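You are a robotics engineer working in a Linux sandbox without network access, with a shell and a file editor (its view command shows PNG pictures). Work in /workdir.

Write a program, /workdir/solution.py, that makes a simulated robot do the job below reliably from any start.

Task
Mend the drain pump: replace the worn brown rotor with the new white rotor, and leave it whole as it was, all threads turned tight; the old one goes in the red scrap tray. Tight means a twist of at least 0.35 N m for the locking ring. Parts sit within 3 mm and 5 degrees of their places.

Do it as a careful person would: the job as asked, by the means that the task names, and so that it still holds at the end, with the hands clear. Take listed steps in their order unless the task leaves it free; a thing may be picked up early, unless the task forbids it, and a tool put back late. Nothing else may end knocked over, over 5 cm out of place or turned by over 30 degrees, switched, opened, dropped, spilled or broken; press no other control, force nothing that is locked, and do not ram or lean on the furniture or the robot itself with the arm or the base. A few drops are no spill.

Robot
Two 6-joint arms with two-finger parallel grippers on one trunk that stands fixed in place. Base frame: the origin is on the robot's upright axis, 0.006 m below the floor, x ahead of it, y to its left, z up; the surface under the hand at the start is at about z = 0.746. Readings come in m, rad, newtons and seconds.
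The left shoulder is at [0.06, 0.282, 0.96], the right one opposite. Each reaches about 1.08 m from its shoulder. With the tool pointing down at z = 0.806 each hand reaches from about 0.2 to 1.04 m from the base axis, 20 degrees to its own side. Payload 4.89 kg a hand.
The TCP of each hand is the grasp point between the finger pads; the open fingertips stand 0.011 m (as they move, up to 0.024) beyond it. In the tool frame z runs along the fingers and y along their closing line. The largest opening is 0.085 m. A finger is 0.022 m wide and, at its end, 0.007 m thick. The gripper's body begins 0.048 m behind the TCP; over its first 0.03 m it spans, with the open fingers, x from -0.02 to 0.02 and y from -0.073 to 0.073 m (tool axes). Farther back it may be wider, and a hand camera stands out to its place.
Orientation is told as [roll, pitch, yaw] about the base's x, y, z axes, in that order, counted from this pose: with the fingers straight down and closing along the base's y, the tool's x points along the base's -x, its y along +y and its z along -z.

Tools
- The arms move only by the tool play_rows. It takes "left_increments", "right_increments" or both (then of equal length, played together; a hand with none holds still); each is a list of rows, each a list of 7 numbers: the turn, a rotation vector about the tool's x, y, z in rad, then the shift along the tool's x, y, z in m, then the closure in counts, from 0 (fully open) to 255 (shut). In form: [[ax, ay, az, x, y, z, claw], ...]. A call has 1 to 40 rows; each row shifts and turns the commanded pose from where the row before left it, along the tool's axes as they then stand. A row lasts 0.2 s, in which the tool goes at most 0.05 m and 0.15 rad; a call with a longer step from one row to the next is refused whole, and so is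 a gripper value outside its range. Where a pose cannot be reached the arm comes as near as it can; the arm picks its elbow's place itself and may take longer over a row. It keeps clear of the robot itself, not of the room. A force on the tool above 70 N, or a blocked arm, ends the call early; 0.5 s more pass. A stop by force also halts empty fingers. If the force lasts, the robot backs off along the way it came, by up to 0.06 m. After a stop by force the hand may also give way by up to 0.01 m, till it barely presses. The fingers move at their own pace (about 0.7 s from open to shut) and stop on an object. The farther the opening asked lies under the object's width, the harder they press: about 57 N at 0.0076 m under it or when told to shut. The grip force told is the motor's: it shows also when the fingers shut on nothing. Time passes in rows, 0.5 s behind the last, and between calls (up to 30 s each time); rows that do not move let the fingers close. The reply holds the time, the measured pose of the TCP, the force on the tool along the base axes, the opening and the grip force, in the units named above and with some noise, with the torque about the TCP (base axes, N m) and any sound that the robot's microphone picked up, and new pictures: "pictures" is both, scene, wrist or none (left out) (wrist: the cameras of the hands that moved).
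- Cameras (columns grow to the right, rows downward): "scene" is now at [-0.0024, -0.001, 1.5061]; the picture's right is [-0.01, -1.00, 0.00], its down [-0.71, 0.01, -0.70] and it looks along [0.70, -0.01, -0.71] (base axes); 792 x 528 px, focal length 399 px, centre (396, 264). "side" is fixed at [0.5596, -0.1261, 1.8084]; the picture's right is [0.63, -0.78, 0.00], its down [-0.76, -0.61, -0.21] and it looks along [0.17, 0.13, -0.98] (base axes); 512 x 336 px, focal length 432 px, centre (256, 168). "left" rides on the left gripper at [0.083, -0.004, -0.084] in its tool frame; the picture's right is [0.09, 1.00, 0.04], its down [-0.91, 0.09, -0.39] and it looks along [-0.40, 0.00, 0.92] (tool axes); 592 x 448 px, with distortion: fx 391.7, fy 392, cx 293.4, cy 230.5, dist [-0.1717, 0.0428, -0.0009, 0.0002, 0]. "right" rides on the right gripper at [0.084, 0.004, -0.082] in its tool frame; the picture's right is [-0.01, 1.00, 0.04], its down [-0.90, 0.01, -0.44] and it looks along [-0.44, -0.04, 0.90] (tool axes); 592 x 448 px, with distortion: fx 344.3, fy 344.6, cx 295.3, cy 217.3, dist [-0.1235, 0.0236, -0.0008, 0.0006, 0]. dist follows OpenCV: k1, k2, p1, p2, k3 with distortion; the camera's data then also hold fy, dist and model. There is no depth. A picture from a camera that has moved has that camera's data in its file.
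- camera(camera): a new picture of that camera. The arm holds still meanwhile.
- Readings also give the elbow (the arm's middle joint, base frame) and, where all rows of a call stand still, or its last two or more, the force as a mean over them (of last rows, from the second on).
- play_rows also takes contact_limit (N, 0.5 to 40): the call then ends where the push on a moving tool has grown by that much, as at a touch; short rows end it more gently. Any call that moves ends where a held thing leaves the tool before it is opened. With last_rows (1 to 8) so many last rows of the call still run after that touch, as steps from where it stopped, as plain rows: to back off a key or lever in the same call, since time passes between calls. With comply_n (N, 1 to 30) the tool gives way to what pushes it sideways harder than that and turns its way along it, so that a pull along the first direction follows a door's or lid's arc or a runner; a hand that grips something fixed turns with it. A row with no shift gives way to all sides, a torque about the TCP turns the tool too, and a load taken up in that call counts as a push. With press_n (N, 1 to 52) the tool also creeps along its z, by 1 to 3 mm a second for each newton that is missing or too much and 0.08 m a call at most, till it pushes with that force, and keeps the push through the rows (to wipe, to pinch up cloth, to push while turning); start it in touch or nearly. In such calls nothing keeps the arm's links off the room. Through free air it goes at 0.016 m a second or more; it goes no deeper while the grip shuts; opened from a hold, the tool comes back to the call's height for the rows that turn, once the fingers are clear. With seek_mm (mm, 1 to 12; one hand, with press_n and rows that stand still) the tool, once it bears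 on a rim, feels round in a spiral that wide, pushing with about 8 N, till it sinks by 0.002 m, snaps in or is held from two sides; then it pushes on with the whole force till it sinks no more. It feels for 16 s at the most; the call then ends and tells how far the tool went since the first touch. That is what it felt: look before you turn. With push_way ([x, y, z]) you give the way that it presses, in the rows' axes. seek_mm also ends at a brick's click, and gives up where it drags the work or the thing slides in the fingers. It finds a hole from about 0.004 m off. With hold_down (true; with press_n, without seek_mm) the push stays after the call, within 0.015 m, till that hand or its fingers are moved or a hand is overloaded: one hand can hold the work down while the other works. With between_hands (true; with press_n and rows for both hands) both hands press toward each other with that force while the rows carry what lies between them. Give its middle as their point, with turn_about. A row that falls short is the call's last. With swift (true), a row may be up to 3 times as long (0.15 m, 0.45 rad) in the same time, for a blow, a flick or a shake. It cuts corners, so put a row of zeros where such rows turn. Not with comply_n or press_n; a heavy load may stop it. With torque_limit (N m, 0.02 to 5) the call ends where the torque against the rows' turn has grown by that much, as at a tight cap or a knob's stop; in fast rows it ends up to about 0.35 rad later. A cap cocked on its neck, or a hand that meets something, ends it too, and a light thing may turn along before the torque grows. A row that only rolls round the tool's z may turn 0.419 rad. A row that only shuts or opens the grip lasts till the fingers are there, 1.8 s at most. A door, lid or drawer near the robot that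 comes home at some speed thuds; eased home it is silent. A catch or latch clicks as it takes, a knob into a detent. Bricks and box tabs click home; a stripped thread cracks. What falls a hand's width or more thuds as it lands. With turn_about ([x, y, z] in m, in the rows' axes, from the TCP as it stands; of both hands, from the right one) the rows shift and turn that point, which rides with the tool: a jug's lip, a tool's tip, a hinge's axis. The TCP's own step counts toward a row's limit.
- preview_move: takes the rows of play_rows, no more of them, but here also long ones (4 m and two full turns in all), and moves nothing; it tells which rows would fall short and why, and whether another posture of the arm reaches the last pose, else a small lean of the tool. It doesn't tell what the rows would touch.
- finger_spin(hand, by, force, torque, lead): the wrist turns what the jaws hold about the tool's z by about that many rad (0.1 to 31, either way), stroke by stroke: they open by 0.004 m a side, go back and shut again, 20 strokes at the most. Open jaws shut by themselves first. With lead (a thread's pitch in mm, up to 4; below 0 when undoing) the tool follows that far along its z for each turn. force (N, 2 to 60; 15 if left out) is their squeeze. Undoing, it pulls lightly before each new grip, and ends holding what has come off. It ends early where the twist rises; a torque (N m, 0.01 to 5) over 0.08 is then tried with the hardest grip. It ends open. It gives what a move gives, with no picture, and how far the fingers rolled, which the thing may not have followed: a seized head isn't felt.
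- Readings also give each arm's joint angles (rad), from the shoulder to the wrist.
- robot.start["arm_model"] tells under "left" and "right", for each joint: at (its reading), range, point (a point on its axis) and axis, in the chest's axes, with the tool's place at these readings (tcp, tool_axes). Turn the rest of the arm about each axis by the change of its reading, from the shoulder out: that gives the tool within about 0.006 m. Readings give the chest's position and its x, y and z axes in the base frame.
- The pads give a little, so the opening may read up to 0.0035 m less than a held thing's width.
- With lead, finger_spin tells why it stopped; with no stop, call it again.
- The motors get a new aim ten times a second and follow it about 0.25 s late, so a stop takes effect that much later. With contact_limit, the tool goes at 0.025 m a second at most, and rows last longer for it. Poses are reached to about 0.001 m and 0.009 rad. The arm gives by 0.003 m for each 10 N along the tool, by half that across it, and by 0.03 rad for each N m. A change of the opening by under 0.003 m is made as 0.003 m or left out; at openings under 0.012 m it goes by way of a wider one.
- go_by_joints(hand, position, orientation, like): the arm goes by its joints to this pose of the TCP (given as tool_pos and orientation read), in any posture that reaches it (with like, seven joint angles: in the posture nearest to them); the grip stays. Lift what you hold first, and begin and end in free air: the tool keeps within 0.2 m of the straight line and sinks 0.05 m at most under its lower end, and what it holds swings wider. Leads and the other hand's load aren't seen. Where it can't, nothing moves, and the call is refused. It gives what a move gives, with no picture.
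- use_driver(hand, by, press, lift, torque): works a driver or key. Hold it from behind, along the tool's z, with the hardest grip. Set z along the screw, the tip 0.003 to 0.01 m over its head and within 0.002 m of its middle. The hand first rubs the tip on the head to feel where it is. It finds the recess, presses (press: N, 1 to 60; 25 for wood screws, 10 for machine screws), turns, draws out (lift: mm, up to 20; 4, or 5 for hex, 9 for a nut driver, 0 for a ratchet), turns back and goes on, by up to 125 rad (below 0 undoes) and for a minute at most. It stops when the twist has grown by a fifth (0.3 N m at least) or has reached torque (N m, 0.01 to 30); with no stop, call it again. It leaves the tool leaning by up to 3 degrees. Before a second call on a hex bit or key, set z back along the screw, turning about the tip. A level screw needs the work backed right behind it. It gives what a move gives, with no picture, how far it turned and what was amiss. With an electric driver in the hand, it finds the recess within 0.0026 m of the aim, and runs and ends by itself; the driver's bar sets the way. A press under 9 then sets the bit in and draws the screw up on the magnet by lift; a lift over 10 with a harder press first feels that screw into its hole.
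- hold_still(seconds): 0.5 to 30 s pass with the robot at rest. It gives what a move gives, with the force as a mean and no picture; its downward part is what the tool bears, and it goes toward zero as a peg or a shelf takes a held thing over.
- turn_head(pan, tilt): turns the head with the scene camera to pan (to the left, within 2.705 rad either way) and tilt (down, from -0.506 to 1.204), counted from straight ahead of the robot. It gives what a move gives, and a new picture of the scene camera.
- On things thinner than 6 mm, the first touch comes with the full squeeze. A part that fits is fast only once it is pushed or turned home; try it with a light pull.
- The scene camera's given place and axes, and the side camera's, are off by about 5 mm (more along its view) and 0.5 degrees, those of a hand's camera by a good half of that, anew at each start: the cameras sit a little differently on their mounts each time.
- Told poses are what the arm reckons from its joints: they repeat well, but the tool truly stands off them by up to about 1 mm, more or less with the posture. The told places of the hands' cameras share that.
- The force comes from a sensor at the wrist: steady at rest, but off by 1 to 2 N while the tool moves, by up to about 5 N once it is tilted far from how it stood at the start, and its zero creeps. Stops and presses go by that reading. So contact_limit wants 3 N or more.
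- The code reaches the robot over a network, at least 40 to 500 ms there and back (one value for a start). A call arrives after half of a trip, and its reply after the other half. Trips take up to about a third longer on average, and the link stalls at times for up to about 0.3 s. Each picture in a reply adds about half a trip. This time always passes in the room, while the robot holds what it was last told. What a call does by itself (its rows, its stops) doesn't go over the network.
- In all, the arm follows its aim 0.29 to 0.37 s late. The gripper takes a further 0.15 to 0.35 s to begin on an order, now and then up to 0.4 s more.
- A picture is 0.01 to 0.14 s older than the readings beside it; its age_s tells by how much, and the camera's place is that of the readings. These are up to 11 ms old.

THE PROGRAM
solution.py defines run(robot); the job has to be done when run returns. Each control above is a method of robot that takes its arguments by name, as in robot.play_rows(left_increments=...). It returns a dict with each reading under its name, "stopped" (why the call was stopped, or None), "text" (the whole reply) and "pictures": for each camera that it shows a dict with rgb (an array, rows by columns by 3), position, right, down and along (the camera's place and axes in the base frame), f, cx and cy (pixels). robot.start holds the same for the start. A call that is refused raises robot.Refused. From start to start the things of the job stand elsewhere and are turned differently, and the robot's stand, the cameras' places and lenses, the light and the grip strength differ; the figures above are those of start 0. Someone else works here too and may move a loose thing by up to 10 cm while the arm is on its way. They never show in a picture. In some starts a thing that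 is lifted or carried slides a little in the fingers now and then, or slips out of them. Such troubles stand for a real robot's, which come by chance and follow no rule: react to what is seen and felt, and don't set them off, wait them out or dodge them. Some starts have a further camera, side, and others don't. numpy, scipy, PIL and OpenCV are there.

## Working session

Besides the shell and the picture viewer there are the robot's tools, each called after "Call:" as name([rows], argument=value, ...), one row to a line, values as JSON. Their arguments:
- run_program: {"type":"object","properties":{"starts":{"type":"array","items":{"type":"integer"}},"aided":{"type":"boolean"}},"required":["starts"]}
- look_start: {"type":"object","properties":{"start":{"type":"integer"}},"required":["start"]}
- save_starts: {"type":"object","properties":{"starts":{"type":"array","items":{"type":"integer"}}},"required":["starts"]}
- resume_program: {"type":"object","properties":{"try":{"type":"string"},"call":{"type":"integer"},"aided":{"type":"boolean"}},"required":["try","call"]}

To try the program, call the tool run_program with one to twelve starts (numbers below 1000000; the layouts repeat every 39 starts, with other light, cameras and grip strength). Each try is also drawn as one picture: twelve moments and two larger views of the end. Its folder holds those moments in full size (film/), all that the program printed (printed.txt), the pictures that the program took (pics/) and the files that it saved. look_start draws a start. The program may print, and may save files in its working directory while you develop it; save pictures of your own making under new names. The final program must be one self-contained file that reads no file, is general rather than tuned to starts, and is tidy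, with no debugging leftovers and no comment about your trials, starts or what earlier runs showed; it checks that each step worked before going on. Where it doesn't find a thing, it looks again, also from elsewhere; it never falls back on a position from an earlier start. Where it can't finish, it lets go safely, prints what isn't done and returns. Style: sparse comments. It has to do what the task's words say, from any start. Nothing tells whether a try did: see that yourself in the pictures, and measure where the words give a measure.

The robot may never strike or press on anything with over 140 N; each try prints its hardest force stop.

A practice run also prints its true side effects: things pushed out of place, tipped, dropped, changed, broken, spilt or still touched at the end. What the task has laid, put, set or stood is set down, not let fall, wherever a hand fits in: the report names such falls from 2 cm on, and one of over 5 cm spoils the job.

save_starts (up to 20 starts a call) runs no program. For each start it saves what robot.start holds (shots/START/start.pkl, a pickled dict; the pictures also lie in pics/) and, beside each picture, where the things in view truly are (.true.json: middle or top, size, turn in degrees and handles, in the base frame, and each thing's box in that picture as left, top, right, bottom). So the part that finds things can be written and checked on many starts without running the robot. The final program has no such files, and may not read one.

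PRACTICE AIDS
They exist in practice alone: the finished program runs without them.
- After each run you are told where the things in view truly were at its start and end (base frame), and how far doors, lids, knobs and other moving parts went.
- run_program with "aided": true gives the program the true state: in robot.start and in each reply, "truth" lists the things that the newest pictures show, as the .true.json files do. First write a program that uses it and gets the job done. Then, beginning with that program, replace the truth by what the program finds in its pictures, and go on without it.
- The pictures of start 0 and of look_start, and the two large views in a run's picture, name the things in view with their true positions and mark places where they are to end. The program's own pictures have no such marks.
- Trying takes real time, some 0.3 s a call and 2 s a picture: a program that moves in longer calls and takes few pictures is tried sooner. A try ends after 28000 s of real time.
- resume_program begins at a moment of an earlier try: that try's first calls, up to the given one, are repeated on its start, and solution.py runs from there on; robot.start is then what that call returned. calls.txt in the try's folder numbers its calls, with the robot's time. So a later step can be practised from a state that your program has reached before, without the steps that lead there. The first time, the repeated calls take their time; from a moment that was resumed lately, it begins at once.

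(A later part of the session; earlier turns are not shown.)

```bash
cd /workdir && wc -l src/*.py && cat src/a_vision.py
```

```text
  386 src/a_vision.py
  291 src/b_find.py
  190 src/c_arm.py
  708 src/d_job.py
 1575 total
"""Replace the rotor of the drain pump.

One arm does the job. Ring, cover and rotors are bodies of revolution; they are found by
fitting their outlines to the hand camera's pictures, and they are seated by touch.
"""
from contextlib import suppress
from dataclasses import dataclass, replace
from itertools import islice
from operator import itemgetter

import cv2
import numpy as np
from scipy.spatial.transform import Rotation

UP = np.array([0.0, 0.0, 1.0])
POINTING_DOWN = np.diag([-1.0, 1.0, -1.0])
FULL_OPENING = 0.085
SHUT = 255
ROUGH_TABLE_HEIGHT = 0.746
TRAY_SIZE = np.array([0.114, 0.134, 0.028])

# Shapes as stacked tubes (inner radius, outer radius, bottom, top). These and the lengths
# below are in the kit's own unit, about a millimetre, which is measured on the spot.
SHAPES = {
    "ring": np.array([[25.6, 29.15, 0, 11], [19, 29.15, 11, 17.15]]),
    "cover": np.array([[17, 20, 0, 6.1], [10.3, 25, 6.1, 8.9], [10.3, 18.4, 8.9, 14.3],
                       [10.3, 13.65, 14.3, 44.5]]),
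    "new rotor": np.array([[0, 9.25, 0, 28.4], [0, 16.8, 28.4, 30.8], [0, 5, 30.8, 42], [0, 7, 42, 57]]),
    "housing": np.array([[10.5, 17.6, -41, -18.4], [10.5, 25.1, -18.4, -13], [20.4, 25.1, -13, 6.1]]),
}
SHAPES["old rotor"] = SHAPES["new rotor"]
# Heights count from the foot of the seated cover.
SEATS = {"housing": 0.0, "ring": -2.0, "cover": 0.0, "old rotor": -39.2, "new rotor": -39.2}
BOARD_TOP, TABLE_TOP = -70.8, -83.0
# Spans along the board, across it and upward.
FIXTURES = {
    "board": ((-233, 233), (-71, 152), (-100, BOARD_TOP)),
    "cradle": ((-46, 46), (-42, 80), (-100, -49)),
    "coil": ((-29, 29), (28, 67), (-100, -34)),
    "outlet": ((0, 54), (-9, 9), (-25, -5)),
    "holder": ((124, 168), (-26, 18), (-100, -51)),
}
# Grips from the top and from the foot: the part's width there, and how far the fingers may go.
GRIPS = {"ring": ((58, 2.5), (58, 14.7)), "cover": ((26, 20), (50, 16)),
         "old rotor": ((14, 46.5), (19, 22)), "new rotor": ((14, 46.5), (19, 22))}
# How high over its seat a part is clear of the pump, becomes a close fit, and may be let go.
ENTRIES = {"ring": (59, 13, 8), "cover": (31, 7, 4.2), "new rotor": (59, 29, 4)}
# Tilts from which a part that is let go rocks back onto its foot.
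RIGHTS_ITSELF = {"cover": (0.3, 0.5)}
PITCH, THREAD_LENGTH = 0.002, 6.0
TWIST_NEEDED, TWIST_AIM = 0.35, 0.7
# The push that keeps the loose work board from turning with the ring.
HOLD_DOWN = 22
CLEAR_MATCH, FAIR_MATCH = 0.5, 0.35


def unit(v):
    return np.asarray(v, float) / np.linalg.norm(v, axis=-1, keepdims=True)


def turn(vector):
    return Rotation.from_rotvec(vector).as_matrix()


def turn_vector(matrix):
    return Rotation.from_matrix(matrix).as_rotvec()


def wrap(angle):
    return (angle + np.pi) % (2 * np.pi) - np.pi


def angle_between(a, b):
    return np.arccos(np.clip(a @ b, -1, 1))


def across(axis):
    first = unit(np.cross([0, 1, 0] if abs(axis[2]) > 0.7 else UP, axis))
    return first, np.cross(axis, first)


def finger_length(width):
    """How far the fingertips stand beyond the TCP at this opening."""
    return np.sqrt(0.0575 ** 2 - (width / 2 - 0.0055) ** 2) - 0.033


@dataclass(frozen=True, eq=False)
class Part:
    name: str
    foot: np.ndarray
    axis: np.ndarray
    scale: float

    @property
    def tubes(self):
        return SHAPES[self.name] * self.scale

    @property
    def length(self):
        return self.tubes[-1, 3]

    @property
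    def radius(self):
        return self.tubes[:, 1].max()

    @property
    def middle(self):
        return self.foot + self.axis * self.length / 2

    @property
    def tilt(self):
        return angle_between(self.axis, UP)

    @property
    def lowest(self):
        ends = self.tubes[:, 2:] * self.axis[2] - self.tubes[:, 1:2] * np.sin(self.tilt)
        return self.foot[2] + ends.min()

    def at(self, height):
        return self.foot + self.axis * height * self.scale

    def shifted(self, shift):
        return replace(self, foot=self.foot + shift)

    def posed(self, middle, axis):
        return replace(self, foot=middle - axis * self.length / 2, axis=axis)

    def resting(self, spot, axis):
        part = self.posed(spot, axis)
        return part.shifted((spot[2] - part.lowest) * UP)

    def moved(self, position, axes):
        return replace(self, foot=position + axes @ self.foot, axis=axes @ self.axis)

    def seen_from(self, position, axes):
        return self.moved(-axes.T @ position, axes.T)

    def cylindrical(self, points):
        offset = points - self.foot
        z = offset @ self.axis
        return np.sqrt(np.maximum(np.einsum("...i,...i", offset, offset) - z ** 2, 0)), z

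    def distance(self, points):
        r, z = self.cylindrical(points)
        _, outer, bottom, top = self.tubes.T[:, :, None]
        beyond = np.array([r - outer, np.maximum(bottom - z, z - top)])
        return (np.linalg.norm(np.maximum(beyond, 0), axis=0) + np.minimum(beyond.max(0), 0)).min(0)

    def contains(self, points, margin=0.0):
        r, z = self.cylindrical(points)
        inside = np.zeros(z.shape, bool)
        for inner, outer, bottom, top in self.tubes:
            inside |= ((r >= inner - margin) & (r < outer + margin)
                       & (z > bottom - margin) & (z < top + margin))
        return inside

    def outline(self, eye, spacing):
        """Points on the rims and on the flanks as seen from eye, with their tangents."""
        offset = eye - self.foot
        offset = offset - (offset @ self.axis) * self.axis + 1e-9
        front = unit(offset)
        side = np.cross(self.axis, front)
        points, tangents = [], []
        rims = [(r, z, wall) for tube in self.tubes for wall, r in enumerate(tube[:2]) if r
                for z in tube[2:]]
        for r, z, _ in (rim for rim in rims if rims.count(rim) == 1):
            t = np.linspace(0, 2 * np.pi, int(2 * np.pi * r / spacing), endpoint=False)[:, None]
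            points.append(z * self.axis + r * (np.cos(t) * front + np.sin(t) * side))
            tangents.append(np.cos(t) * side - np.sin(t) * front)
        for _, r, bottom, top in self.tubes:
            near = r / np.linalg.norm(offset)
            z = np.arange(bottom + spacing / 2, top, spacing)[:, None]
            for sign in (-1, 1) if near < 0.9 else ():
                points.append(z * self.axis + r * (near * front + sign * np.sqrt(1 - near ** 2) * side))
                tangents.append(np.tile(self.axis, (len(z), 1)))
        return self.foot + np.vstack(points), np.vstack(tangents)


class View:
    """A picture with its camera. hand is the tool's (position, axes, opening), if it rides on one."""

    def __init__(self, picture, hand=None, mount=None, cast=None):
        self.rgb = cv2.GaussianBlur(np.asarray(picture["rgb"], np.float32), (0, 0), 0.7)
        self.focal = np.array([picture["f"], picture.get("fy", picture["f"])], float)
        self.centre = np.array([picture["cx"], picture["cy"]]) - 0.5
        self.dist = np.array(picture.get("dist", np.zeros(5)), float)
        self.told_eye = np.array(picture["position"], float)
        self.told_axes = np.array([picture[k] for k in ("right", "down", "along")], float).T
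        self.eye, self.axes, self.hand = self.told_eye, self.told_axes, hand
        self.clear = np.ones(self.rgb.shape[:2], np.float32)
        if hand:
            self.remount(np.r_[self.mount_offset(), 0, 0, 0] if mount is None else mount)
            self.mask_fingers()
        logs = np.log(self.rgb + 6)
        self.tint = np.dstack([logs[..., 0] - logs[..., 1], logs[..., 2] - logs[..., 1],
                               np.log(self.rgb.mean(2) + 6)])
        self.cast = self.colour_cast() if cast is None else cast
        self.tint[..., :2] -= self.cast
        tone = np.sqrt((self.rgb + 6) / (self.rgb.mean() + 6))
        self.slopes = [cv2.Scharr(tone, cv2.CV_32F, *order) / 32 for order in ((1, 0), (0, 1))]
        self.grain = max(np.median(np.linalg.norm(self.slopes[0], axis=2)), 0.003)

    def remount(self, mount):
        """Correct the camera's place by a shift and a turn about the TCP, in the tool's axes."""
        position, axes, _ = self.hand
        twist = turn(axes @ mount[3:])
        self.mount = mount
        self.eye = position + twist @ (self.told_eye + axes @ mount[:3] - position)
        self.axes = twist @ self.told_axes

    def squash(self, ratio):
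        """See things as narrowed by this ratio along the fingers' closing line."""
        position, axes, _ = self.hand
        narrowing = axes @ np.diag([1, ratio, 1]) @ axes.T
        self.eye = position + np.linalg.solve(narrowing, self.eye - position)
        self.axes = narrowing @ self.axes

    def mount_offset(self):
        """How far the camera sits off its told place, judged by the edges of the finger pads."""
        position, axes, width = self.hand
        tip, half = finger_length(width), width / 2
        # Each mark is a point on an edge and the way to its lighter side.
        marks = np.array([mark for t in np.linspace(0, 1, 12) for mark in (
            (0.011, half + 0.0013, tip - 0.005 - 0.028 * t, 0, 1, 0),
            (0.011, half + 0.0066, tip - 0.012 - 0.021 * t, 0, -1, 0),
            (-0.011, half, tip - 0.005 - 0.028 * t, -1, -0.5, 0),
            (0.016 * t - 0.008, half, tip, 0, -1, 1))])
        points, ways = np.hsplit(np.vstack([marks, marks * [1, -1, 1, 1, -1, 1]]), 2)
        grey, offset = self.rgb.mean(2), np.zeros(3)
        for step, aside in ((0.001, 0.001), (0.0001, 0.0003)):
            offsets = offset + step * (np.indices((23, 23, 23)).reshape(3, -1).T - 11)
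            light, dark = (sample(grey, self.project(position + (side - offsets[:, None]) @ axes.T))
                           for side in (points + aside * ways, points - aside * ways))
            offset = offsets[np.minimum((light - dark) / (light + dark + 1), 0.3).mean(1).argmax()]
        return offset

    def colour_cast(self):
        """The tint of what ought to be grey: the finger pads, or else most of the room."""
        if not self.hand:
            return np.median(self.tint[..., :2], axis=(0, 1))
        position, axes, width = self.hand
        pads = np.array([(x, sign * width / 2, finger_length(width) - z) for sign in (-1, 1)
                         for x in (-0.006, 0, 0.006, 0.011) for z in np.arange(0.008, 0.036, 0.002)])
        return np.median(sample(self.tint, self.project(position + pads @ axes.T))[:, :2], axis=0)

    def mask_fingers(self):
        position, axes, width = self.hand
        tip, half = finger_length(width), width / 2
        blocks = [(0.012, half - 0.0005, half + 0.009, tip - 0.04, tip + 0.001),
                  (0.014, half + 0.005, half + 0.018, tip - 0.045, tip - 0.005),
                  (0.02, half - 0.002, 0.078, -0.07, tip - 0.038),
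                  (0.03, -0.01, 0.078, -0.07, -0.048)]
        for sign in (-1, 1):
            for x, y0, y1, z0, z1 in blocks:
                corners = np.array([(a, sign * b, c) for a in (-x, x) for b in (y0, y1) for c in (z0, z1)])
                self.mask(position + corners @ axes.T)

    def mask(self, points):
        cv2.fillConvexPoly(self.clear, cv2.convexHull(self.project(points).round().astype(np.int32)), 0)

    def project(self, points):
        seen = (points - self.eye) @ self.axes
        depth = np.maximum(seen[..., 2], 0.01)
        x, y = np.clip(seen[..., 0] / depth, -2, 2), np.clip(seen[..., 1] / depth, -2, 2)
        k1, k2, p1, p2, k3 = self.dist
        rr = np.minimum(x * x + y * y, 2.5)
        radial = 1 + rr * (k1 + rr * (k2 + rr * k3))
        bent = np.stack([x * radial + 2 * p1 * x * y + p2 * (rr + 2 * x * x),
                         y * radial + 2 * p2 * x * y + p1 * (rr + 2 * y * y)], -1)
        return bent * self.focal + self.centre

    def on_level(self, pixels, height):
        flat = ((np.asarray(pixels, float) - self.centre) / self.focal).reshape(-1, 1, 2)
        flat = cv2.undistortPointsIter(flat, np.eye(3), self.dist, None, None, (3, 30, 1e-9))[:, 0]
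        rays = np.c_[flat, np.ones(len(flat))] @ self.axes.T
        points = self.eye + rays * (height - self.eye[2]) / np.minimum(rays[:, 2:], -1e-3)
        return points.reshape(np.shape(pixels)[:-1] + (3,))

    def pixel_size(self, point):
        return np.linalg.norm(point - self.eye) / self.focal[0]

    def hidden(self, points, parts):
        steps = np.r_[np.geomspace(0.0006, 0.008, 9), np.arange(0.01, 0.085, 0.002)]
        way = points[:, None] + unit(self.eye - points)[:, None] * steps[:, None]
        behind = sample(self.clear, self.project(points)) < 0.99
        for part in parts:
            behind |= part.contains(way, -0.0001).any(1)
        return behind

    def edges(self, part, others=(), spacing=4.0, creases=True):
        """The visible points of the part's outline, and their normals in the picture."""
        points, tangents = part.outline(self.eye, spacing * self.pixel_size(part.middle))
        shown = ~self.hidden(points, [part, *others])
        if not creases:
            rays = unit(points - self.eye)
            aside = 0.0004 * unit(np.cross(rays, tangents) + 1e-12)
            behind = rays[:, None] * np.array([0.001, 0.002, 0.004, 0.007, 0.011, 0.016, 0.022])[:, None]
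            shown &= ~np.all([part.contains(side[:, None] + behind).any(1)
                              for side in (points + aside, points - aside)], axis=0)
        points, tangents = points[shown], tangents[shown]
        along = unit(self.project(points + 1e-4 * tangents) - self.project(points) + 1e-12)
        return points, along[:, ::-1] * [1, -1]

    def contrast(self, pixels, normals):
        """How strong an edge with this normal is at these pixels, in multiples of the grain."""
        dx, dy = (sample(slope, pixels) for slope in self.slopes)
        nx, ny = normals[..., :1], normals[..., 1:]
        over = np.linalg.norm(dx * nx + dy * ny, axis=-1)
        along = np.linalg.norm(dy * nx - dx * ny, axis=-1)
        return np.maximum(over - along, 0) / self.grain

    def nearest_edges(self, points, normals, reach):
        """For each outline point: where its edge lies in the picture, and how sure that is."""
        pixels = self.project(points)
        steps = np.arange(-reach - 1, reach + 1.1, 0.5)
        strength = self.contrast(pixels[:, None] + normals[:, None] * steps[:, None], normals[:, None])
        before, here, after = strength[:, :-4], strength[:, 2:-2], strength[:, 4:]
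        peak = (here > before) & (here > after) & (here >= strength[:, 1:-3]) & (here >= strength[:, 3:-1])
        sure = peak * here ** 2 / (here ** 2 + 25)
        best = np.arange(len(points)), (sure * np.exp(-(steps[2:-2] / reach) ** 2)).argmax(1)
        bend = np.maximum(2 * here[best] - before[best] - after[best], 1e-6)
        offset = steps[2:-2][best[1]] + np.clip((after[best] - before[best]) / bend / 2, -0.5, 0.5)
        return pixels + normals * offset[:, None], sure[best]


def sample(image, pixels):
    flat = np.asarray(pixels, np.float32).reshape(-1, 2)
    padded = np.zeros((len(flat) // 256 + 1, 256, 2), np.float32)
    padded.reshape(-1, 2)[:len(flat)] = flat
    values = cv2.remap(image, padded, None, cv2.INTER_LINEAR)
    return values.reshape((-1,) + image.shape[2:])[:len(flat)].reshape(pixels.shape[:-1] + image.shape[2:])


def fit(parts, views, shifts, turns=(), others=(), calibrate=False, reaches=(6, 4, 3, 2, 2, 1.5)):
    """Move the parts till their outlines lie on the pictures' edges.

    shifts and turns are the ways in which each part may move, each as long as its likely size.
    With calibrate, the kit's unit and the camera's place on its mount are fitted as well.
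    """
    ways = np.array([[*s, 0, 0, 0] for s in shifts] + [[0, 0, 0, *t] for t in turns], float)
    mount = views[0].mount
    values = np.zeros(len(parts) * len(ways) + 7 * calibrate)

    def posed(values):
        grow = 1 + 0.05 * values[-1] if calibrate else 1.0
        for view in views if calibrate else ():
            view.remount(mount + values[-7:-1] * np.repeat([0.00005, 0.006], 3))
        moved = []
        for part, own in zip(parts, values[:len(parts) * len(ways)].reshape(len(parts), -1) @ ways):
            matrix = grow * turn(own[3:])
            foot = part.middle + own[:3] + matrix @ (part.foot - part.middle)
            moved.append((Part(part.name, foot, unit(matrix @ part.axis), part.scale * grow), matrix))
        return moved

    def misses(values, matches):
        moved = posed(values)
        return np.concatenate([
            ((view.project(moved[i][0].foot + own @ moved[i][1].T) - found) * normals).sum(1)
            for view, i, own, normals, found, _ in matches])

    for reach in reaches:
        moved, matches = posed(values), []
        for view in views:
            for i, (part, matrix) in enumerate(moved):
                points, normals = view.edges(part, [p for p, _ in moved if p is not part] + list(others))
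                own = (points - part.foot) @ np.linalg.inv(matrix).T
                matches.append((view, i, own, normals, *view.nearest_edges(points, normals, reach)))
        sure = np.concatenate([match[-1] for match in matches])
        miss = misses(values, matches)
        slopes = np.array([misses(values + d, matches) - miss for d in 1e-3 * np.eye(len(values))]) / 1e-3
        step = np.zeros(len(values))
        for _ in range(5):
            weighted = slopes * sure / (1 + ((miss + step @ slopes) * 3 / reach) ** 2) / reach ** 2
            step = -np.linalg.solve(weighted @ slopes.T + np.eye(len(values)), weighted @ miss + values)
        values = values + step
    return [part for part, _ in posed(values)]


def edge_score(part, views, others=()):
    """The share of the part's visible outline that the pictures bear out."""
    scores = []
    for view in views:
        points, normals = view.edges(part, others, creases=False)
        found, sure = view.nearest_edges(points, normals, 1.5)
        scores.extend(sure * np.exp(-((found - view.project(points)) ** 2).sum(1) / 2))
    return sum(scores) / max(len(scores), 25 * len(views))
```

```bash
cd /workdir && cat src/b_find.py
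```

```text
def ramp(value, low, high):
    return np.clip((value - low) / (high - low), 0, 1).astype(np.float32)


def blueness(view):
    red, blue = view.tint[..., 0], view.tint[..., 1]
    return ramp(blue, 0.17, 0.33) * ramp(blue - red, 0.4, 0.65) * view.clear


def redness(view):
    red, blue = view.tint[..., 0], view.tint[..., 1]
    return ramp(red + 0.4 * blue, 0.4, 0.55) * view.clear


def woodness(view):
    red, blue = view.tint[..., 0], view.tint[..., 1]
    return ramp(red, -0.02, 0.1) * ramp(red - blue, 0.2, 0.4) * view.clear


def brownness(view):
    """Brown is the tint of the wood, but darker."""
    wood, light = woodness(view) * (1 - redness(view)), view.tint[..., 2]
    usual = np.percentile(light[wood > 0.5], 70) if wood.mean() > 0.05 else light.max()
    return wood * ramp(light - usual, -0.15, -0.35)


class Palette:
    """The tints (log red/green, log blue/green, log brightness) of things in the present light."""

    def __init__(self):
        self.tints = {}

    def learn(self, name, views, points):
        seen = [sample(view.tint, pixels)[sample(view.clear, pixels) > 0.99]
                for view, own in zip(views, points) for pixels in [view.project(own)]]
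        self.tints[name] = np.median(np.vstack(seen), axis=0)

    def likeness(self, name, view):
        if name == "ring":
            return blueness(view)
        if name == "old rotor":
            return woodness(view) * (1 - redness(view))
        own = self.tints[name]
        rivals = [tint[:2] for other, tint in self.tints.items()
                  if other != name and {name, other} != {"cover", "new rotor"}]
        rivals += [own[:2] + [0.7, 0.15], own[:2] + [-0.4, 0.5]]
        if name != "table":
            rivals.append((self.tints["table"][:2] + self.tints["wood"][:2]) / 2)
        like = view.clear * ramp(view.tint[..., 2] - own[2], -1.05, -0.75)
        for rival in rivals:
            way = rival - own[:2]
            like = np.minimum(like, ramp((view.tint[..., :2] - own[:2]) @ way / (way @ way), 0.7, 0.35))
        return like

    def darkness(self, view):
        return ramp(view.tint[..., 2] - self.tints["table"][2], -0.3, -0.65)

    def marks(self, name, view):
        """Where the view has what sets this part off from the bench, and where it has a magnet's black."""
        return brownness(view) if name == "old rotor" else self.likeness(name, view), self.darkness(view)


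def square(middle, first, second, cell, count):
    steps = np.arange(-count, count + 1) * cell
    return middle + steps[None, :, None] * first + steps[:, None, None] * second


def level_square(middle, cell, count):
    return square(middle, *np.eye(3)[:2], cell, count)


def surface(part, view, grid):
    """Along the sight lines through grid: the first point hit, and where it is coloured or black."""
    way = grid[..., None, :] + unit(grid - view.eye)[..., None, :] * np.arange(-0.036, 0.036, 0.0015)[:, None]
    inside = part.contains(way)
    points = np.take_along_axis(way, inside.argmax(-1)[..., None, None], -2)[..., 0, :]
    magnet = ((points - part.foot) @ part.axis < part.tubes[0, 3]) & ("rotor" in part.name)
    return points, inside.any(-1) & ~magnet, inside.any(-1) & magnet


def shown_surface(part, view, others):
    grid = square(part.middle, *across(unit(part.middle - view.eye)), 0.002, 19)
    points, *kinds = surface(part, view, grid)
    return [points[kind][~view.hidden(points[kind], others)] for kind in kinds]


def align(part, views, colours):
    """Slide the part's silhouette onto the patch of its colour. Gives the overlap and the part."""
    cell, count, slack = 0.002, 20, 10
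    weights, total, overlaps = 1e-3 * np.eye(3), 1e-3 * part.middle, []
    for view, (like, dark) in zip(views, colours):
        grid = square(part.middle, *across(unit(part.middle - view.eye)), cell, count + slack)
        _, coloured, black = surface(part, view, grid[slack:-slack, slack:-slack])
        coloured, black, pixels = coloured.astype(np.float32), black.astype(np.float32), view.project(grid)
        near = cv2.dilate(coloured, np.ones((9, 9))) - coloured
        within, spilt, black_seen = (cv2.matchTemplate(sample(image, pixels), mask, cv2.TM_CCORR)
                                     for image, mask in ((like, coloured), (like, near), (dark, black)))
        overlap = (within + black_seen) / (coloured.sum() + black.sum() + spilt)
        row, column = np.unravel_index(overlap.argmax(), overlap.shape)
        ray = unit(grid[row + count, column + count] - view.eye)
        aside = np.eye(3) - np.outer(ray, ray)
        weights, total = weights + aside, total + aside @ view.eye
        overlaps.append(overlap.max())
    return np.mean(overlaps), part.shifted(np.linalg.solve(weights, total) - part.middle)


def patches(views, likes, middle, span, heights, size):
    """Places about middle where all views show a lone patch of this size, the clearest first."""
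    cell = 0.004
    grids = np.array([level_square(np.r_[middle[:2], z], cell, int(span / cell)) for z in heights])
    strength = np.ones(grids.shape[:-1])
    for view, like in zip(views, likes):
        for level, seen in zip(strength, sample(like, view.project(grids))):
            fine, wide = (cv2.GaussianBlur(seen, (0, 0), spread * size / cell) for spread in (0.35, 0.8))
            np.minimum(level, fine - 1.3 * wide, out=level)
    places = []
    while strength.max() > 0.06 and len(places) < 8:
        places.append(grids[np.unravel_index(strength.argmax(), strength.shape)])
        strength[np.linalg.norm((grids - places[-1])[..., :2], axis=-1) < size] = 0
    return places


def resting_tilts(name):
    """The tilts at which the part lies still on a level top."""
    return np.radians({"ring": (0, 90, 180), "cover": (0, 110, 180)}.get(name, (0, 76, 180)))


def leaning_axes(tilts, step):
    return [np.array([np.sin(tilt) * np.cos(a), np.sin(tilt) * np.sin(a), np.cos(tilt)])
            for tilt in tilts
            for a in np.linspace(0, 2 * np.pi, int(2 * np.pi * np.sin(tilt) / step) + 1, endpoint=False)]


def match_score(part, views, palette, others, least_colour=0.0):
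    coloured, black = [], []
    for view in views:
        own, magnet = map(view.project, shown_surface(part, view, others))
        coloured.extend(sample(palette.likeness(part.name, view), own))
        black.extend(sample(palette.darkness(view), magnet))
    colour = min(sum(coloured) / max(len(coloured), 10) / 0.7, (sum(black) + 10) / (len(black) + 10) / 0.6)
    return edge_score(part, views, others) * np.clip(colour, least_colour, 1)


def refine(part, views, palette, others):
    """The score and the fitted part. A part that looks level is taken to be level."""
    free, = fit([part], views, 0.005 * np.eye(3), 0.15 * np.array(across(part.axis)), others)
    results = [(match_score(free, views, palette, others), free)]
    if free.tilt < 0.12:
        level, = fit([free.posed(free.middle, UP)], views, 0.005 * np.eye(3), (), others, reaches=(3, 2, 1.5))
        results.append((match_score(level, views, palette, others) + 0.025, level))
    return max(results, key=itemgetter(0))


def best_match(groups, judge):
    """Judge the guesses, group by group, till one is clearly right. Gives its score and part."""
    best = 0, None
    for group in groups:
        best = max([best, *map(judge, group)], key=itemgetter(0))
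        if best[0] > CLEAR_MATCH:
            break
    return best


def sweep(part, views, others, span, rise=0):
    """Shift the part by up to so many millimetres, to where its outline meets the most edges."""
    shifts = 0.001 * np.mgrid[-span:span + 1, -span:span + 1, -rise:rise + 1].reshape(3, -1).T
    votes, count = np.zeros(len(shifts)), 20
    for view in views:
        for point, normal in zip(*view.edges(part, others, 9, creases=False)):
            votes += np.minimum(view.contrast(view.project(point + shifts), normal), 6)
            count += 1
    return votes.max() / count, part.shifted(shifts[votes.argmax()])


def guesses_by_colour(model, place, views, colours):
    """Groups of poses in which a part at this place would fill its patch of colour."""
    for axes in (leaning_axes(resting_tilts(model.name), 0.35), leaning_axes(np.radians([22, 48, 125, 158]), 0.45)):
        tries = [align(model.posed(place, axis), views, colours) for axis in axes]
        tries.sort(key=itemgetter(0), reverse=True)
        yield [align(part, views, colours)[1] for overlap, part in tries[:4] if overlap > 0.25]
        if tries[0][0] < 0.2:
            return


def guesses_by_outline(model, spot, views, others):
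    """Poses in which a part that lies about this spot would meet the most edges."""
    tries = [sweep(model.resting(spot, axis), views, others, 22)
             for axis in leaning_axes(resting_tilts(model.name), 0.085)]
    return [part for _, part in sorted(tries, key=itemgetter(0), reverse=True)[:5]]


@dataclass(frozen=True, eq=False)
class Box:
    middle: np.ndarray
    axes: np.ndarray
    half: np.ndarray

    def covers(self, points, margin=0.0):
        return (np.abs((points - self.middle) @ self.axes) < self.half + margin)[..., :2].all(-1)

    def walls(self):
        return [Box(self.middle + sign * self.axes[:, i] * (self.half[i] - 0.003), self.axes,
                    np.where(np.arange(3) == i, 0.003, self.half)) for i in (0, 1) for sign in (-1, 1)]

    def distance(self, points):
        beyond = np.abs((points - self.middle) @ self.axes) - self.half
        return np.linalg.norm(np.maximum(beyond, 0), axis=-1) + np.minimum(beyond.max(-1), 0)


def tray_in(view, middle, foot, least_share=0.5):
    """The red tray as a box, if the view shows enough of it."""
    cell, count, own = 0.003, 130, 31
    grid = level_square(np.r_[middle[:2], foot + 0.8 * TRAY_SIZE[2]], cell, count)
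    seen = sample(2 * redness(view) - view.clear, view.project(grid))
    best, tray = least_share, None
    for axes in turn(UP * np.radians(np.arange(0, 180, 3))[:, None]):
        box = Box(np.zeros(3), axes, TRAY_SIZE / 2)
        mask = box.covers(level_square(box.middle, cell, own)).astype(np.float32)
        _, share, _, (column, row) = cv2.minMaxLoc(cv2.matchTemplate(seen, mask / mask.sum(), cv2.TM_CCORR))
        if share > best:
            best, tray = share, replace(box, middle=np.r_[grid[row + own, column + own, :2], foot + box.half[2]])
    return tray


class Bench:
    """What is known of the work place. Its origin is the foot of the seated cover."""

    def __init__(self, origin, scale, views):
        self.origin, self.scale = origin, scale
        self.parts, self.tray = {}, None
        self.axes = self.board_axes(views)

    def board_axes(self, views):
        low, high = np.array(FIXTURES["board"]).T[:, :2]
        grid = level_square(np.r_[(low + high) / 2, BOARD_TOP], 8, 34).reshape(-1, 3)
        inset = np.minimum(grid[:, :2] - low, high - grid[:, :2]).min(1)
        grid, sign = grid[np.abs(inset) < 30], np.sign(inset[np.abs(inset) < 30])
        choices = turn(UP * np.radians(np.arange(360))[:, None])
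        points = self.origin + self.scale * np.einsum("aij,nj->ani", choices, grid)
        votes = sum(sample(woodness(view) - 0.5 * view.clear, view.project(points)) @ sign for view in views)
        return choices[votes.argmax()]

    def point(self, *local):
        return self.origin + self.axes @ local * self.scale

    def height(self, level):
        return self.origin[2] + level * self.scale

    def ground(self, place):
        return np.r_[place[:2], self.height(BOARD_TOP if self.boxes()[0].covers(place) else TABLE_TOP)]

    def seat(self, name):
        return Part(name, self.point(0, 0, SEATS[name]), UP, self.scale)

    def on_pump(self, part):
        return np.linalg.norm((part.middle - self.origin)[:2]) < 0.04 and part.middle[2] > self.height(-25)

    def admits(self, part):
        """Whether the part could be there without reaching into something solid."""
        floor = min(self.ground(point)[2] for point in level_square(part.middle, part.radius, 1).reshape(-1, 3))
        buried = self.distance(part.middle[None], part.name)[0] < 0 and not self.on_pump(part)
        return part.lowest > floor - 0.006 and not (buried and "rotor" in part.name)

    def proud(self, part):
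        """How high the part stands over its seat; endless if it is askew or elsewhere."""
        return part.foot[2] - self.seat(part.name).foot[2] if self.on_pump(part) and part.tilt < 0.06 else np.inf

    def centre_on(self, part):
        """The board is loose: follow the pump to where this part of it was seen."""
        shift = (part.foot - self.origin) * [1, 1, 0]
        for name, other in self.parts.items():
            if name != part.name and self.on_pump(other):
                self.parts[name] = other.shifted((part.middle - other.middle) * [1, 1, 0])
        self.origin = self.origin + shift

    def solids(self, without=None):
        return [part for part in (self.seat("housing"), *self.parts.values()) if part.name != without]

    def boxes(self):
        boxes = [Box(self.point(*np.mean(spans, 1)), self.axes, np.ptp(spans, axis=1) * self.scale / 2)
                 for spans in FIXTURES.values()]
        return boxes + (self.tray.walls() if self.tray else [])

    def distance(self, points, without=None):
        """From each point to the nearest thing. A slope behind the board stands for the leaflet."""
        over = points[:, 2] - self.height(TABLE_TOP)
        behind = (points - self.origin) @ self.axes[:, 1] - 0.175
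        gaps = [over, 0.9 * (0.35 * np.minimum(over, 0.35) - behind)]
        return np.min(gaps + [thing.distance(points) for thing in self.boxes() + self.solids(without)], axis=0)
```

```bash
cd /workdir && cat src/c_arm.py
```

```text
class Hitch(Exception):
    """Something did not go as planned."""


class Lost(Hitch):
    """A search of the whole bench was in vain."""


class Arm:
    """A pose is a pair: the TCP's position, and the tool's axes as the columns of a matrix."""

    def __init__(self, robot, side):
        self.robot, self.side = robot, side
        self.claw, self.held_width = 0, None
        self.read(robot.start)
        model = robot.start["arm_model"][side]
        joints = np.array([*model["point"], model["tcp"]]) + robot.start["chest position"]
        sideways, pointing = np.array([model["axis"][1], model["tool_axes"][2]])
        self.shoulder = joints[0]
        self.hand_length = (joints[7] - joints[5]) @ pointing
        wrist = joints[7] - self.hand_length * pointing
        self.wrist_length = np.linalg.norm(wrist - joints[5])
        self.wrist_aside = (wrist - self.shoulder) @ sideways
        self.length = np.linalg.norm(np.cross(joints[[3, 4]] - joints[[1, 3]], sideways), axis=1).sum()
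        self.roll_limit = model["range"][6][1] - 0.25
        picture = robot.start["pictures"].get(side) or robot.camera(camera=side)["pictures"][side]
        view = View(picture, (*self.pose, self.width))
        self.mount, self.cast = view.mount, view.cast
        self.eye, self.gaze = (view.eye - self.position) @ self.axes, view.axes[:, 2] @ self.axes

    @property
    def pose(self):
        return self.position, self.axes

    def read(self, reply):
        own = {key[len(self.side) + 1:]: value for key, value in reply.items() if key.startswith(self.side)}
        self.position = np.array(own["tool_pos"])
        self.axes = Rotation.from_euler("xyz", own["orientation"]).as_matrix() @ POINTING_DOWN
        self.width = own["width"]
        self.force = np.array(own.get("mean force", own["ft_force"]))
        self.torque = np.array(own["ft_torque"])

    def wrist(self, position, pointing):
        """The three wrist joints' places, from the hand inward, and the axis of the elbow."""
        outer = position - self.hand_length * pointing
        x, y, _ = outer - self.shoulder
        heading = np.arctan2(y, x) - np.arcsin(np.clip(self.wrist_aside / np.hypot(x, y), -1, 1))
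        sideways = np.array([-np.sin(heading), np.cos(heading), 0])
        middle = outer - self.wrist_length * unit(np.cross(pointing, sideways))
        return np.array([outer, middle, middle - self.wrist_aside * sideways]), sideways

    def axes_for(self, position, pointing, roll):
        joints, _ = self.wrist(position, pointing)
        x = turn(pointing * roll) @ unit(joints[1] - joints[0])
        return np.array([x, np.cross(pointing, x), pointing]).T

    def roll(self, position, axes):
        unrolled = self.axes_for(position, axes[:, 2], 0)
        return np.arctan2(axes[:, 0] @ unrolled[:, 1], axes[:, 0] @ unrolled[:, 0])

    def spare_reach(self, position, pointing):
        joints, sideways = self.wrist(position, pointing)
        stretch = np.linalg.norm(joints[2] - self.shoulder)
        ahead = (np.array([joints[2], position]) - self.shoulder) @ np.cross(sideways, UP)
        return min(self.length - stretch, stretch - 0.17, *(ahead - [0.08, 0.15]), 0.82 - abs(pointing @ sideways))

    def reaches(self, position, axes, spare=0.01):
        return (self.spare_reach(position, axes[:, 2]) > spare
                and abs(self.roll(position, axes)) < self.roll_limit + 0.1)

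    def path(self, start, goal, pace=0.035):
        """Poses on a straight line, eased at both ends, with the wrist kept inside its range."""
        rolls = self.roll(*start), self.roll(*goal)

        def between(share):
            position = start[0] + share * (goal[0] - start[0])
            pointing = unit(start[1][:, 2] + share * (goal[1][:, 2] - start[1][:, 2]))
            return position, self.axes_for(position, pointing, rolls[0] + share * (rolls[1] - rolls[0]))

        rough = [between(share)[1] for share in np.linspace(0, 1, 7)]
        swing = 6 * max(np.linalg.norm(turn_vector(a.T @ b)) for a, b in zip(rough, rough[1:]))
        count = int(1.5 * max(np.linalg.norm(goal[0] - start[0]) / pace, swing / 0.135)) + 1
        return [between(t * t * (3 - 2 * t)) for t in np.arange(1, count + 1) / count]

    def play(self, steps, **options):
        """Play rows of (turn, shift). Tells why they were stopped, if they were."""
        steps = np.diff(np.cumsum(steps, axis=0).round(4), axis=0, prepend=0)
        for first in range(0, len(steps), 40):
            rows = [[*map(float, step), self.claw] for step in steps[first:first + 40]]
            reply = self.robot.play_rows(**{self.side + "_increments": rows}, **options)
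            self.read(reply)
            if self.held_width and self.width < 0.6 * self.held_width:
                self.held_width = None
                raise Hitch("the part slipped out of the fingers")
            if reply["stopped"]:
                return reply["stopped"]
            if "out of reach" in reply["text"]:
                raise Hitch("the arm fell short of its aim")
        return None

    def follow(self, poses, **options):
        steps = [np.r_[turn_vector(axes.T @ next_axes), axes.T @ (next_position - position)]
                 for (position, axes), (next_position, next_axes) in zip([self.pose, *poses], poses)]
        stop = self.play(steps + [np.zeros(6)], **options)
        if stop:
            raise Hitch(stop)

    def move(self, pose, pace=0.035, **options):
        self.follow(self.path(self.pose, pose, pace), **options)

    def trim(self, pose):
        """Take out what is left of the error. The arm's aim moves by whole millimetres."""
        for _ in range(3):
            shift, twist = pose[0] - self.position, turn_vector(pose[1] @ self.axes.T)
            shift, twist = shift * (np.abs(shift) > 0.00065), twist * (np.abs(twist) > 0.0065)
            if not (shift.any() or twist.any()):
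                return
            self.move((self.position + shift, turn(twist) @ self.axes), 0.005)

    def slide(self, shift, pace, **options):
        count = int(np.linalg.norm(shift) / pace) + 1
        return self.play([np.r_[0, 0, 0, self.axes.T @ shift / count]] * count, **options)

    def feel(self, shift, pace=0.0012):
        """Go gently by shift. Tells whether something was touched."""
        return bool(self.slide(shift, pace, contact_limit=4))

    def press(self, force):
        self.play([np.zeros(6)] * 5, press_n=force, push_way=(-UP @ self.axes).tolist())

    def tap_in(self, height):
        """Tap about, a millimetre at a time, till the hand sinks below this height."""
        offsets = sorted(np.mgrid[-2:3, -2:3, :1].reshape(3, -1).T, key=np.linalg.norm)[:13]
        for step in 0.001 * np.diff(offsets, axis=0, prepend=0):
            if step.any():
                self.slide(0.002 * UP, 0.003)
                self.slide(step, 0.003)
            self.press(6)
            sunk = self.position[2] < height
            self.press(1)
            if sunk:
                return True
        return False

    def spin(self, angle, pace, pitch=0.0, **options):
        count = int(abs(angle) / pace) + 1
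        return self.play([np.array([0, 0, 1, 0, 0, pitch / (2 * np.pi)]) * angle / count] * count, **options)

    def rest(self, rows=3):
        self.play([np.zeros(6)] * rows)

    def open(self, width=FULL_OPENING):
        self.held_width = None
        claw = int(np.clip(SHUT * (1 - width / FULL_OPENING), 0, SHUT))
        if claw != self.claw:
            self.claw = claw
            self.rest(1)

    def shut(self, width):
        self.claw = SHUT
        self.rest(1)
        if self.width > width + 0.004:
            self.rest()
        if abs(self.width - width) > 0.004:
            found = self.width
            self.open(max(width, found) + 0.02)
            raise Hitch(f"the fingers closed on {found:.3f} m instead of {width:.3f} m")
        self.held_width = self.width

    def picture(self):
        picture = self.robot.camera(camera=self.side)["pictures"][self.side]
        return View(picture, (*self.pose, self.width), self.mount, self.cast)

    def balls(self, pose, width):
        """The hand, its camera and the wrist as balls: their middles and radii."""
        tip, half = finger_length(width), width / 2
        finger = [(x, half + 0.0035, tip - z, 0.0038) for x in (-0.008, 0, 0.008) for z in (0.003, 0.009)]
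        finger += [(x, half + 0.0075, tip - z, 0.0075) for x in (-0.005, 0.005) for z in (0.014, 0.024, 0.034)]
        finger += [(0, half + 0.016, tip - 0.05, 0.018), (0, half / 2 + 0.032, -0.062, 0.023)]
        own = np.array([(x, sign * y, z, r) for x, y, z, r in finger for sign in (-1, 1)]
                       + [(0, y, -0.1, 0.04) for y in (-0.025, 0.025)]
                       + [(0, 0, -0.068, 0.02), (0, 0, -0.17, 0.045), (*self.eye, 0.035)])
        joints, _ = self.wrist(pose[0], pose[1][:, 2])
        return np.vstack([pose[0] + own[:, :3] @ pose[1].T, joints]), np.r_[own[:, 3], [0.07] * 3]

    def stow(self):
        position = self.shoulder * [1, 1.05, 1] + [0.34, 0, 0.15]
        self.move((position, self.axes_for(position, -UP, 0)))
```

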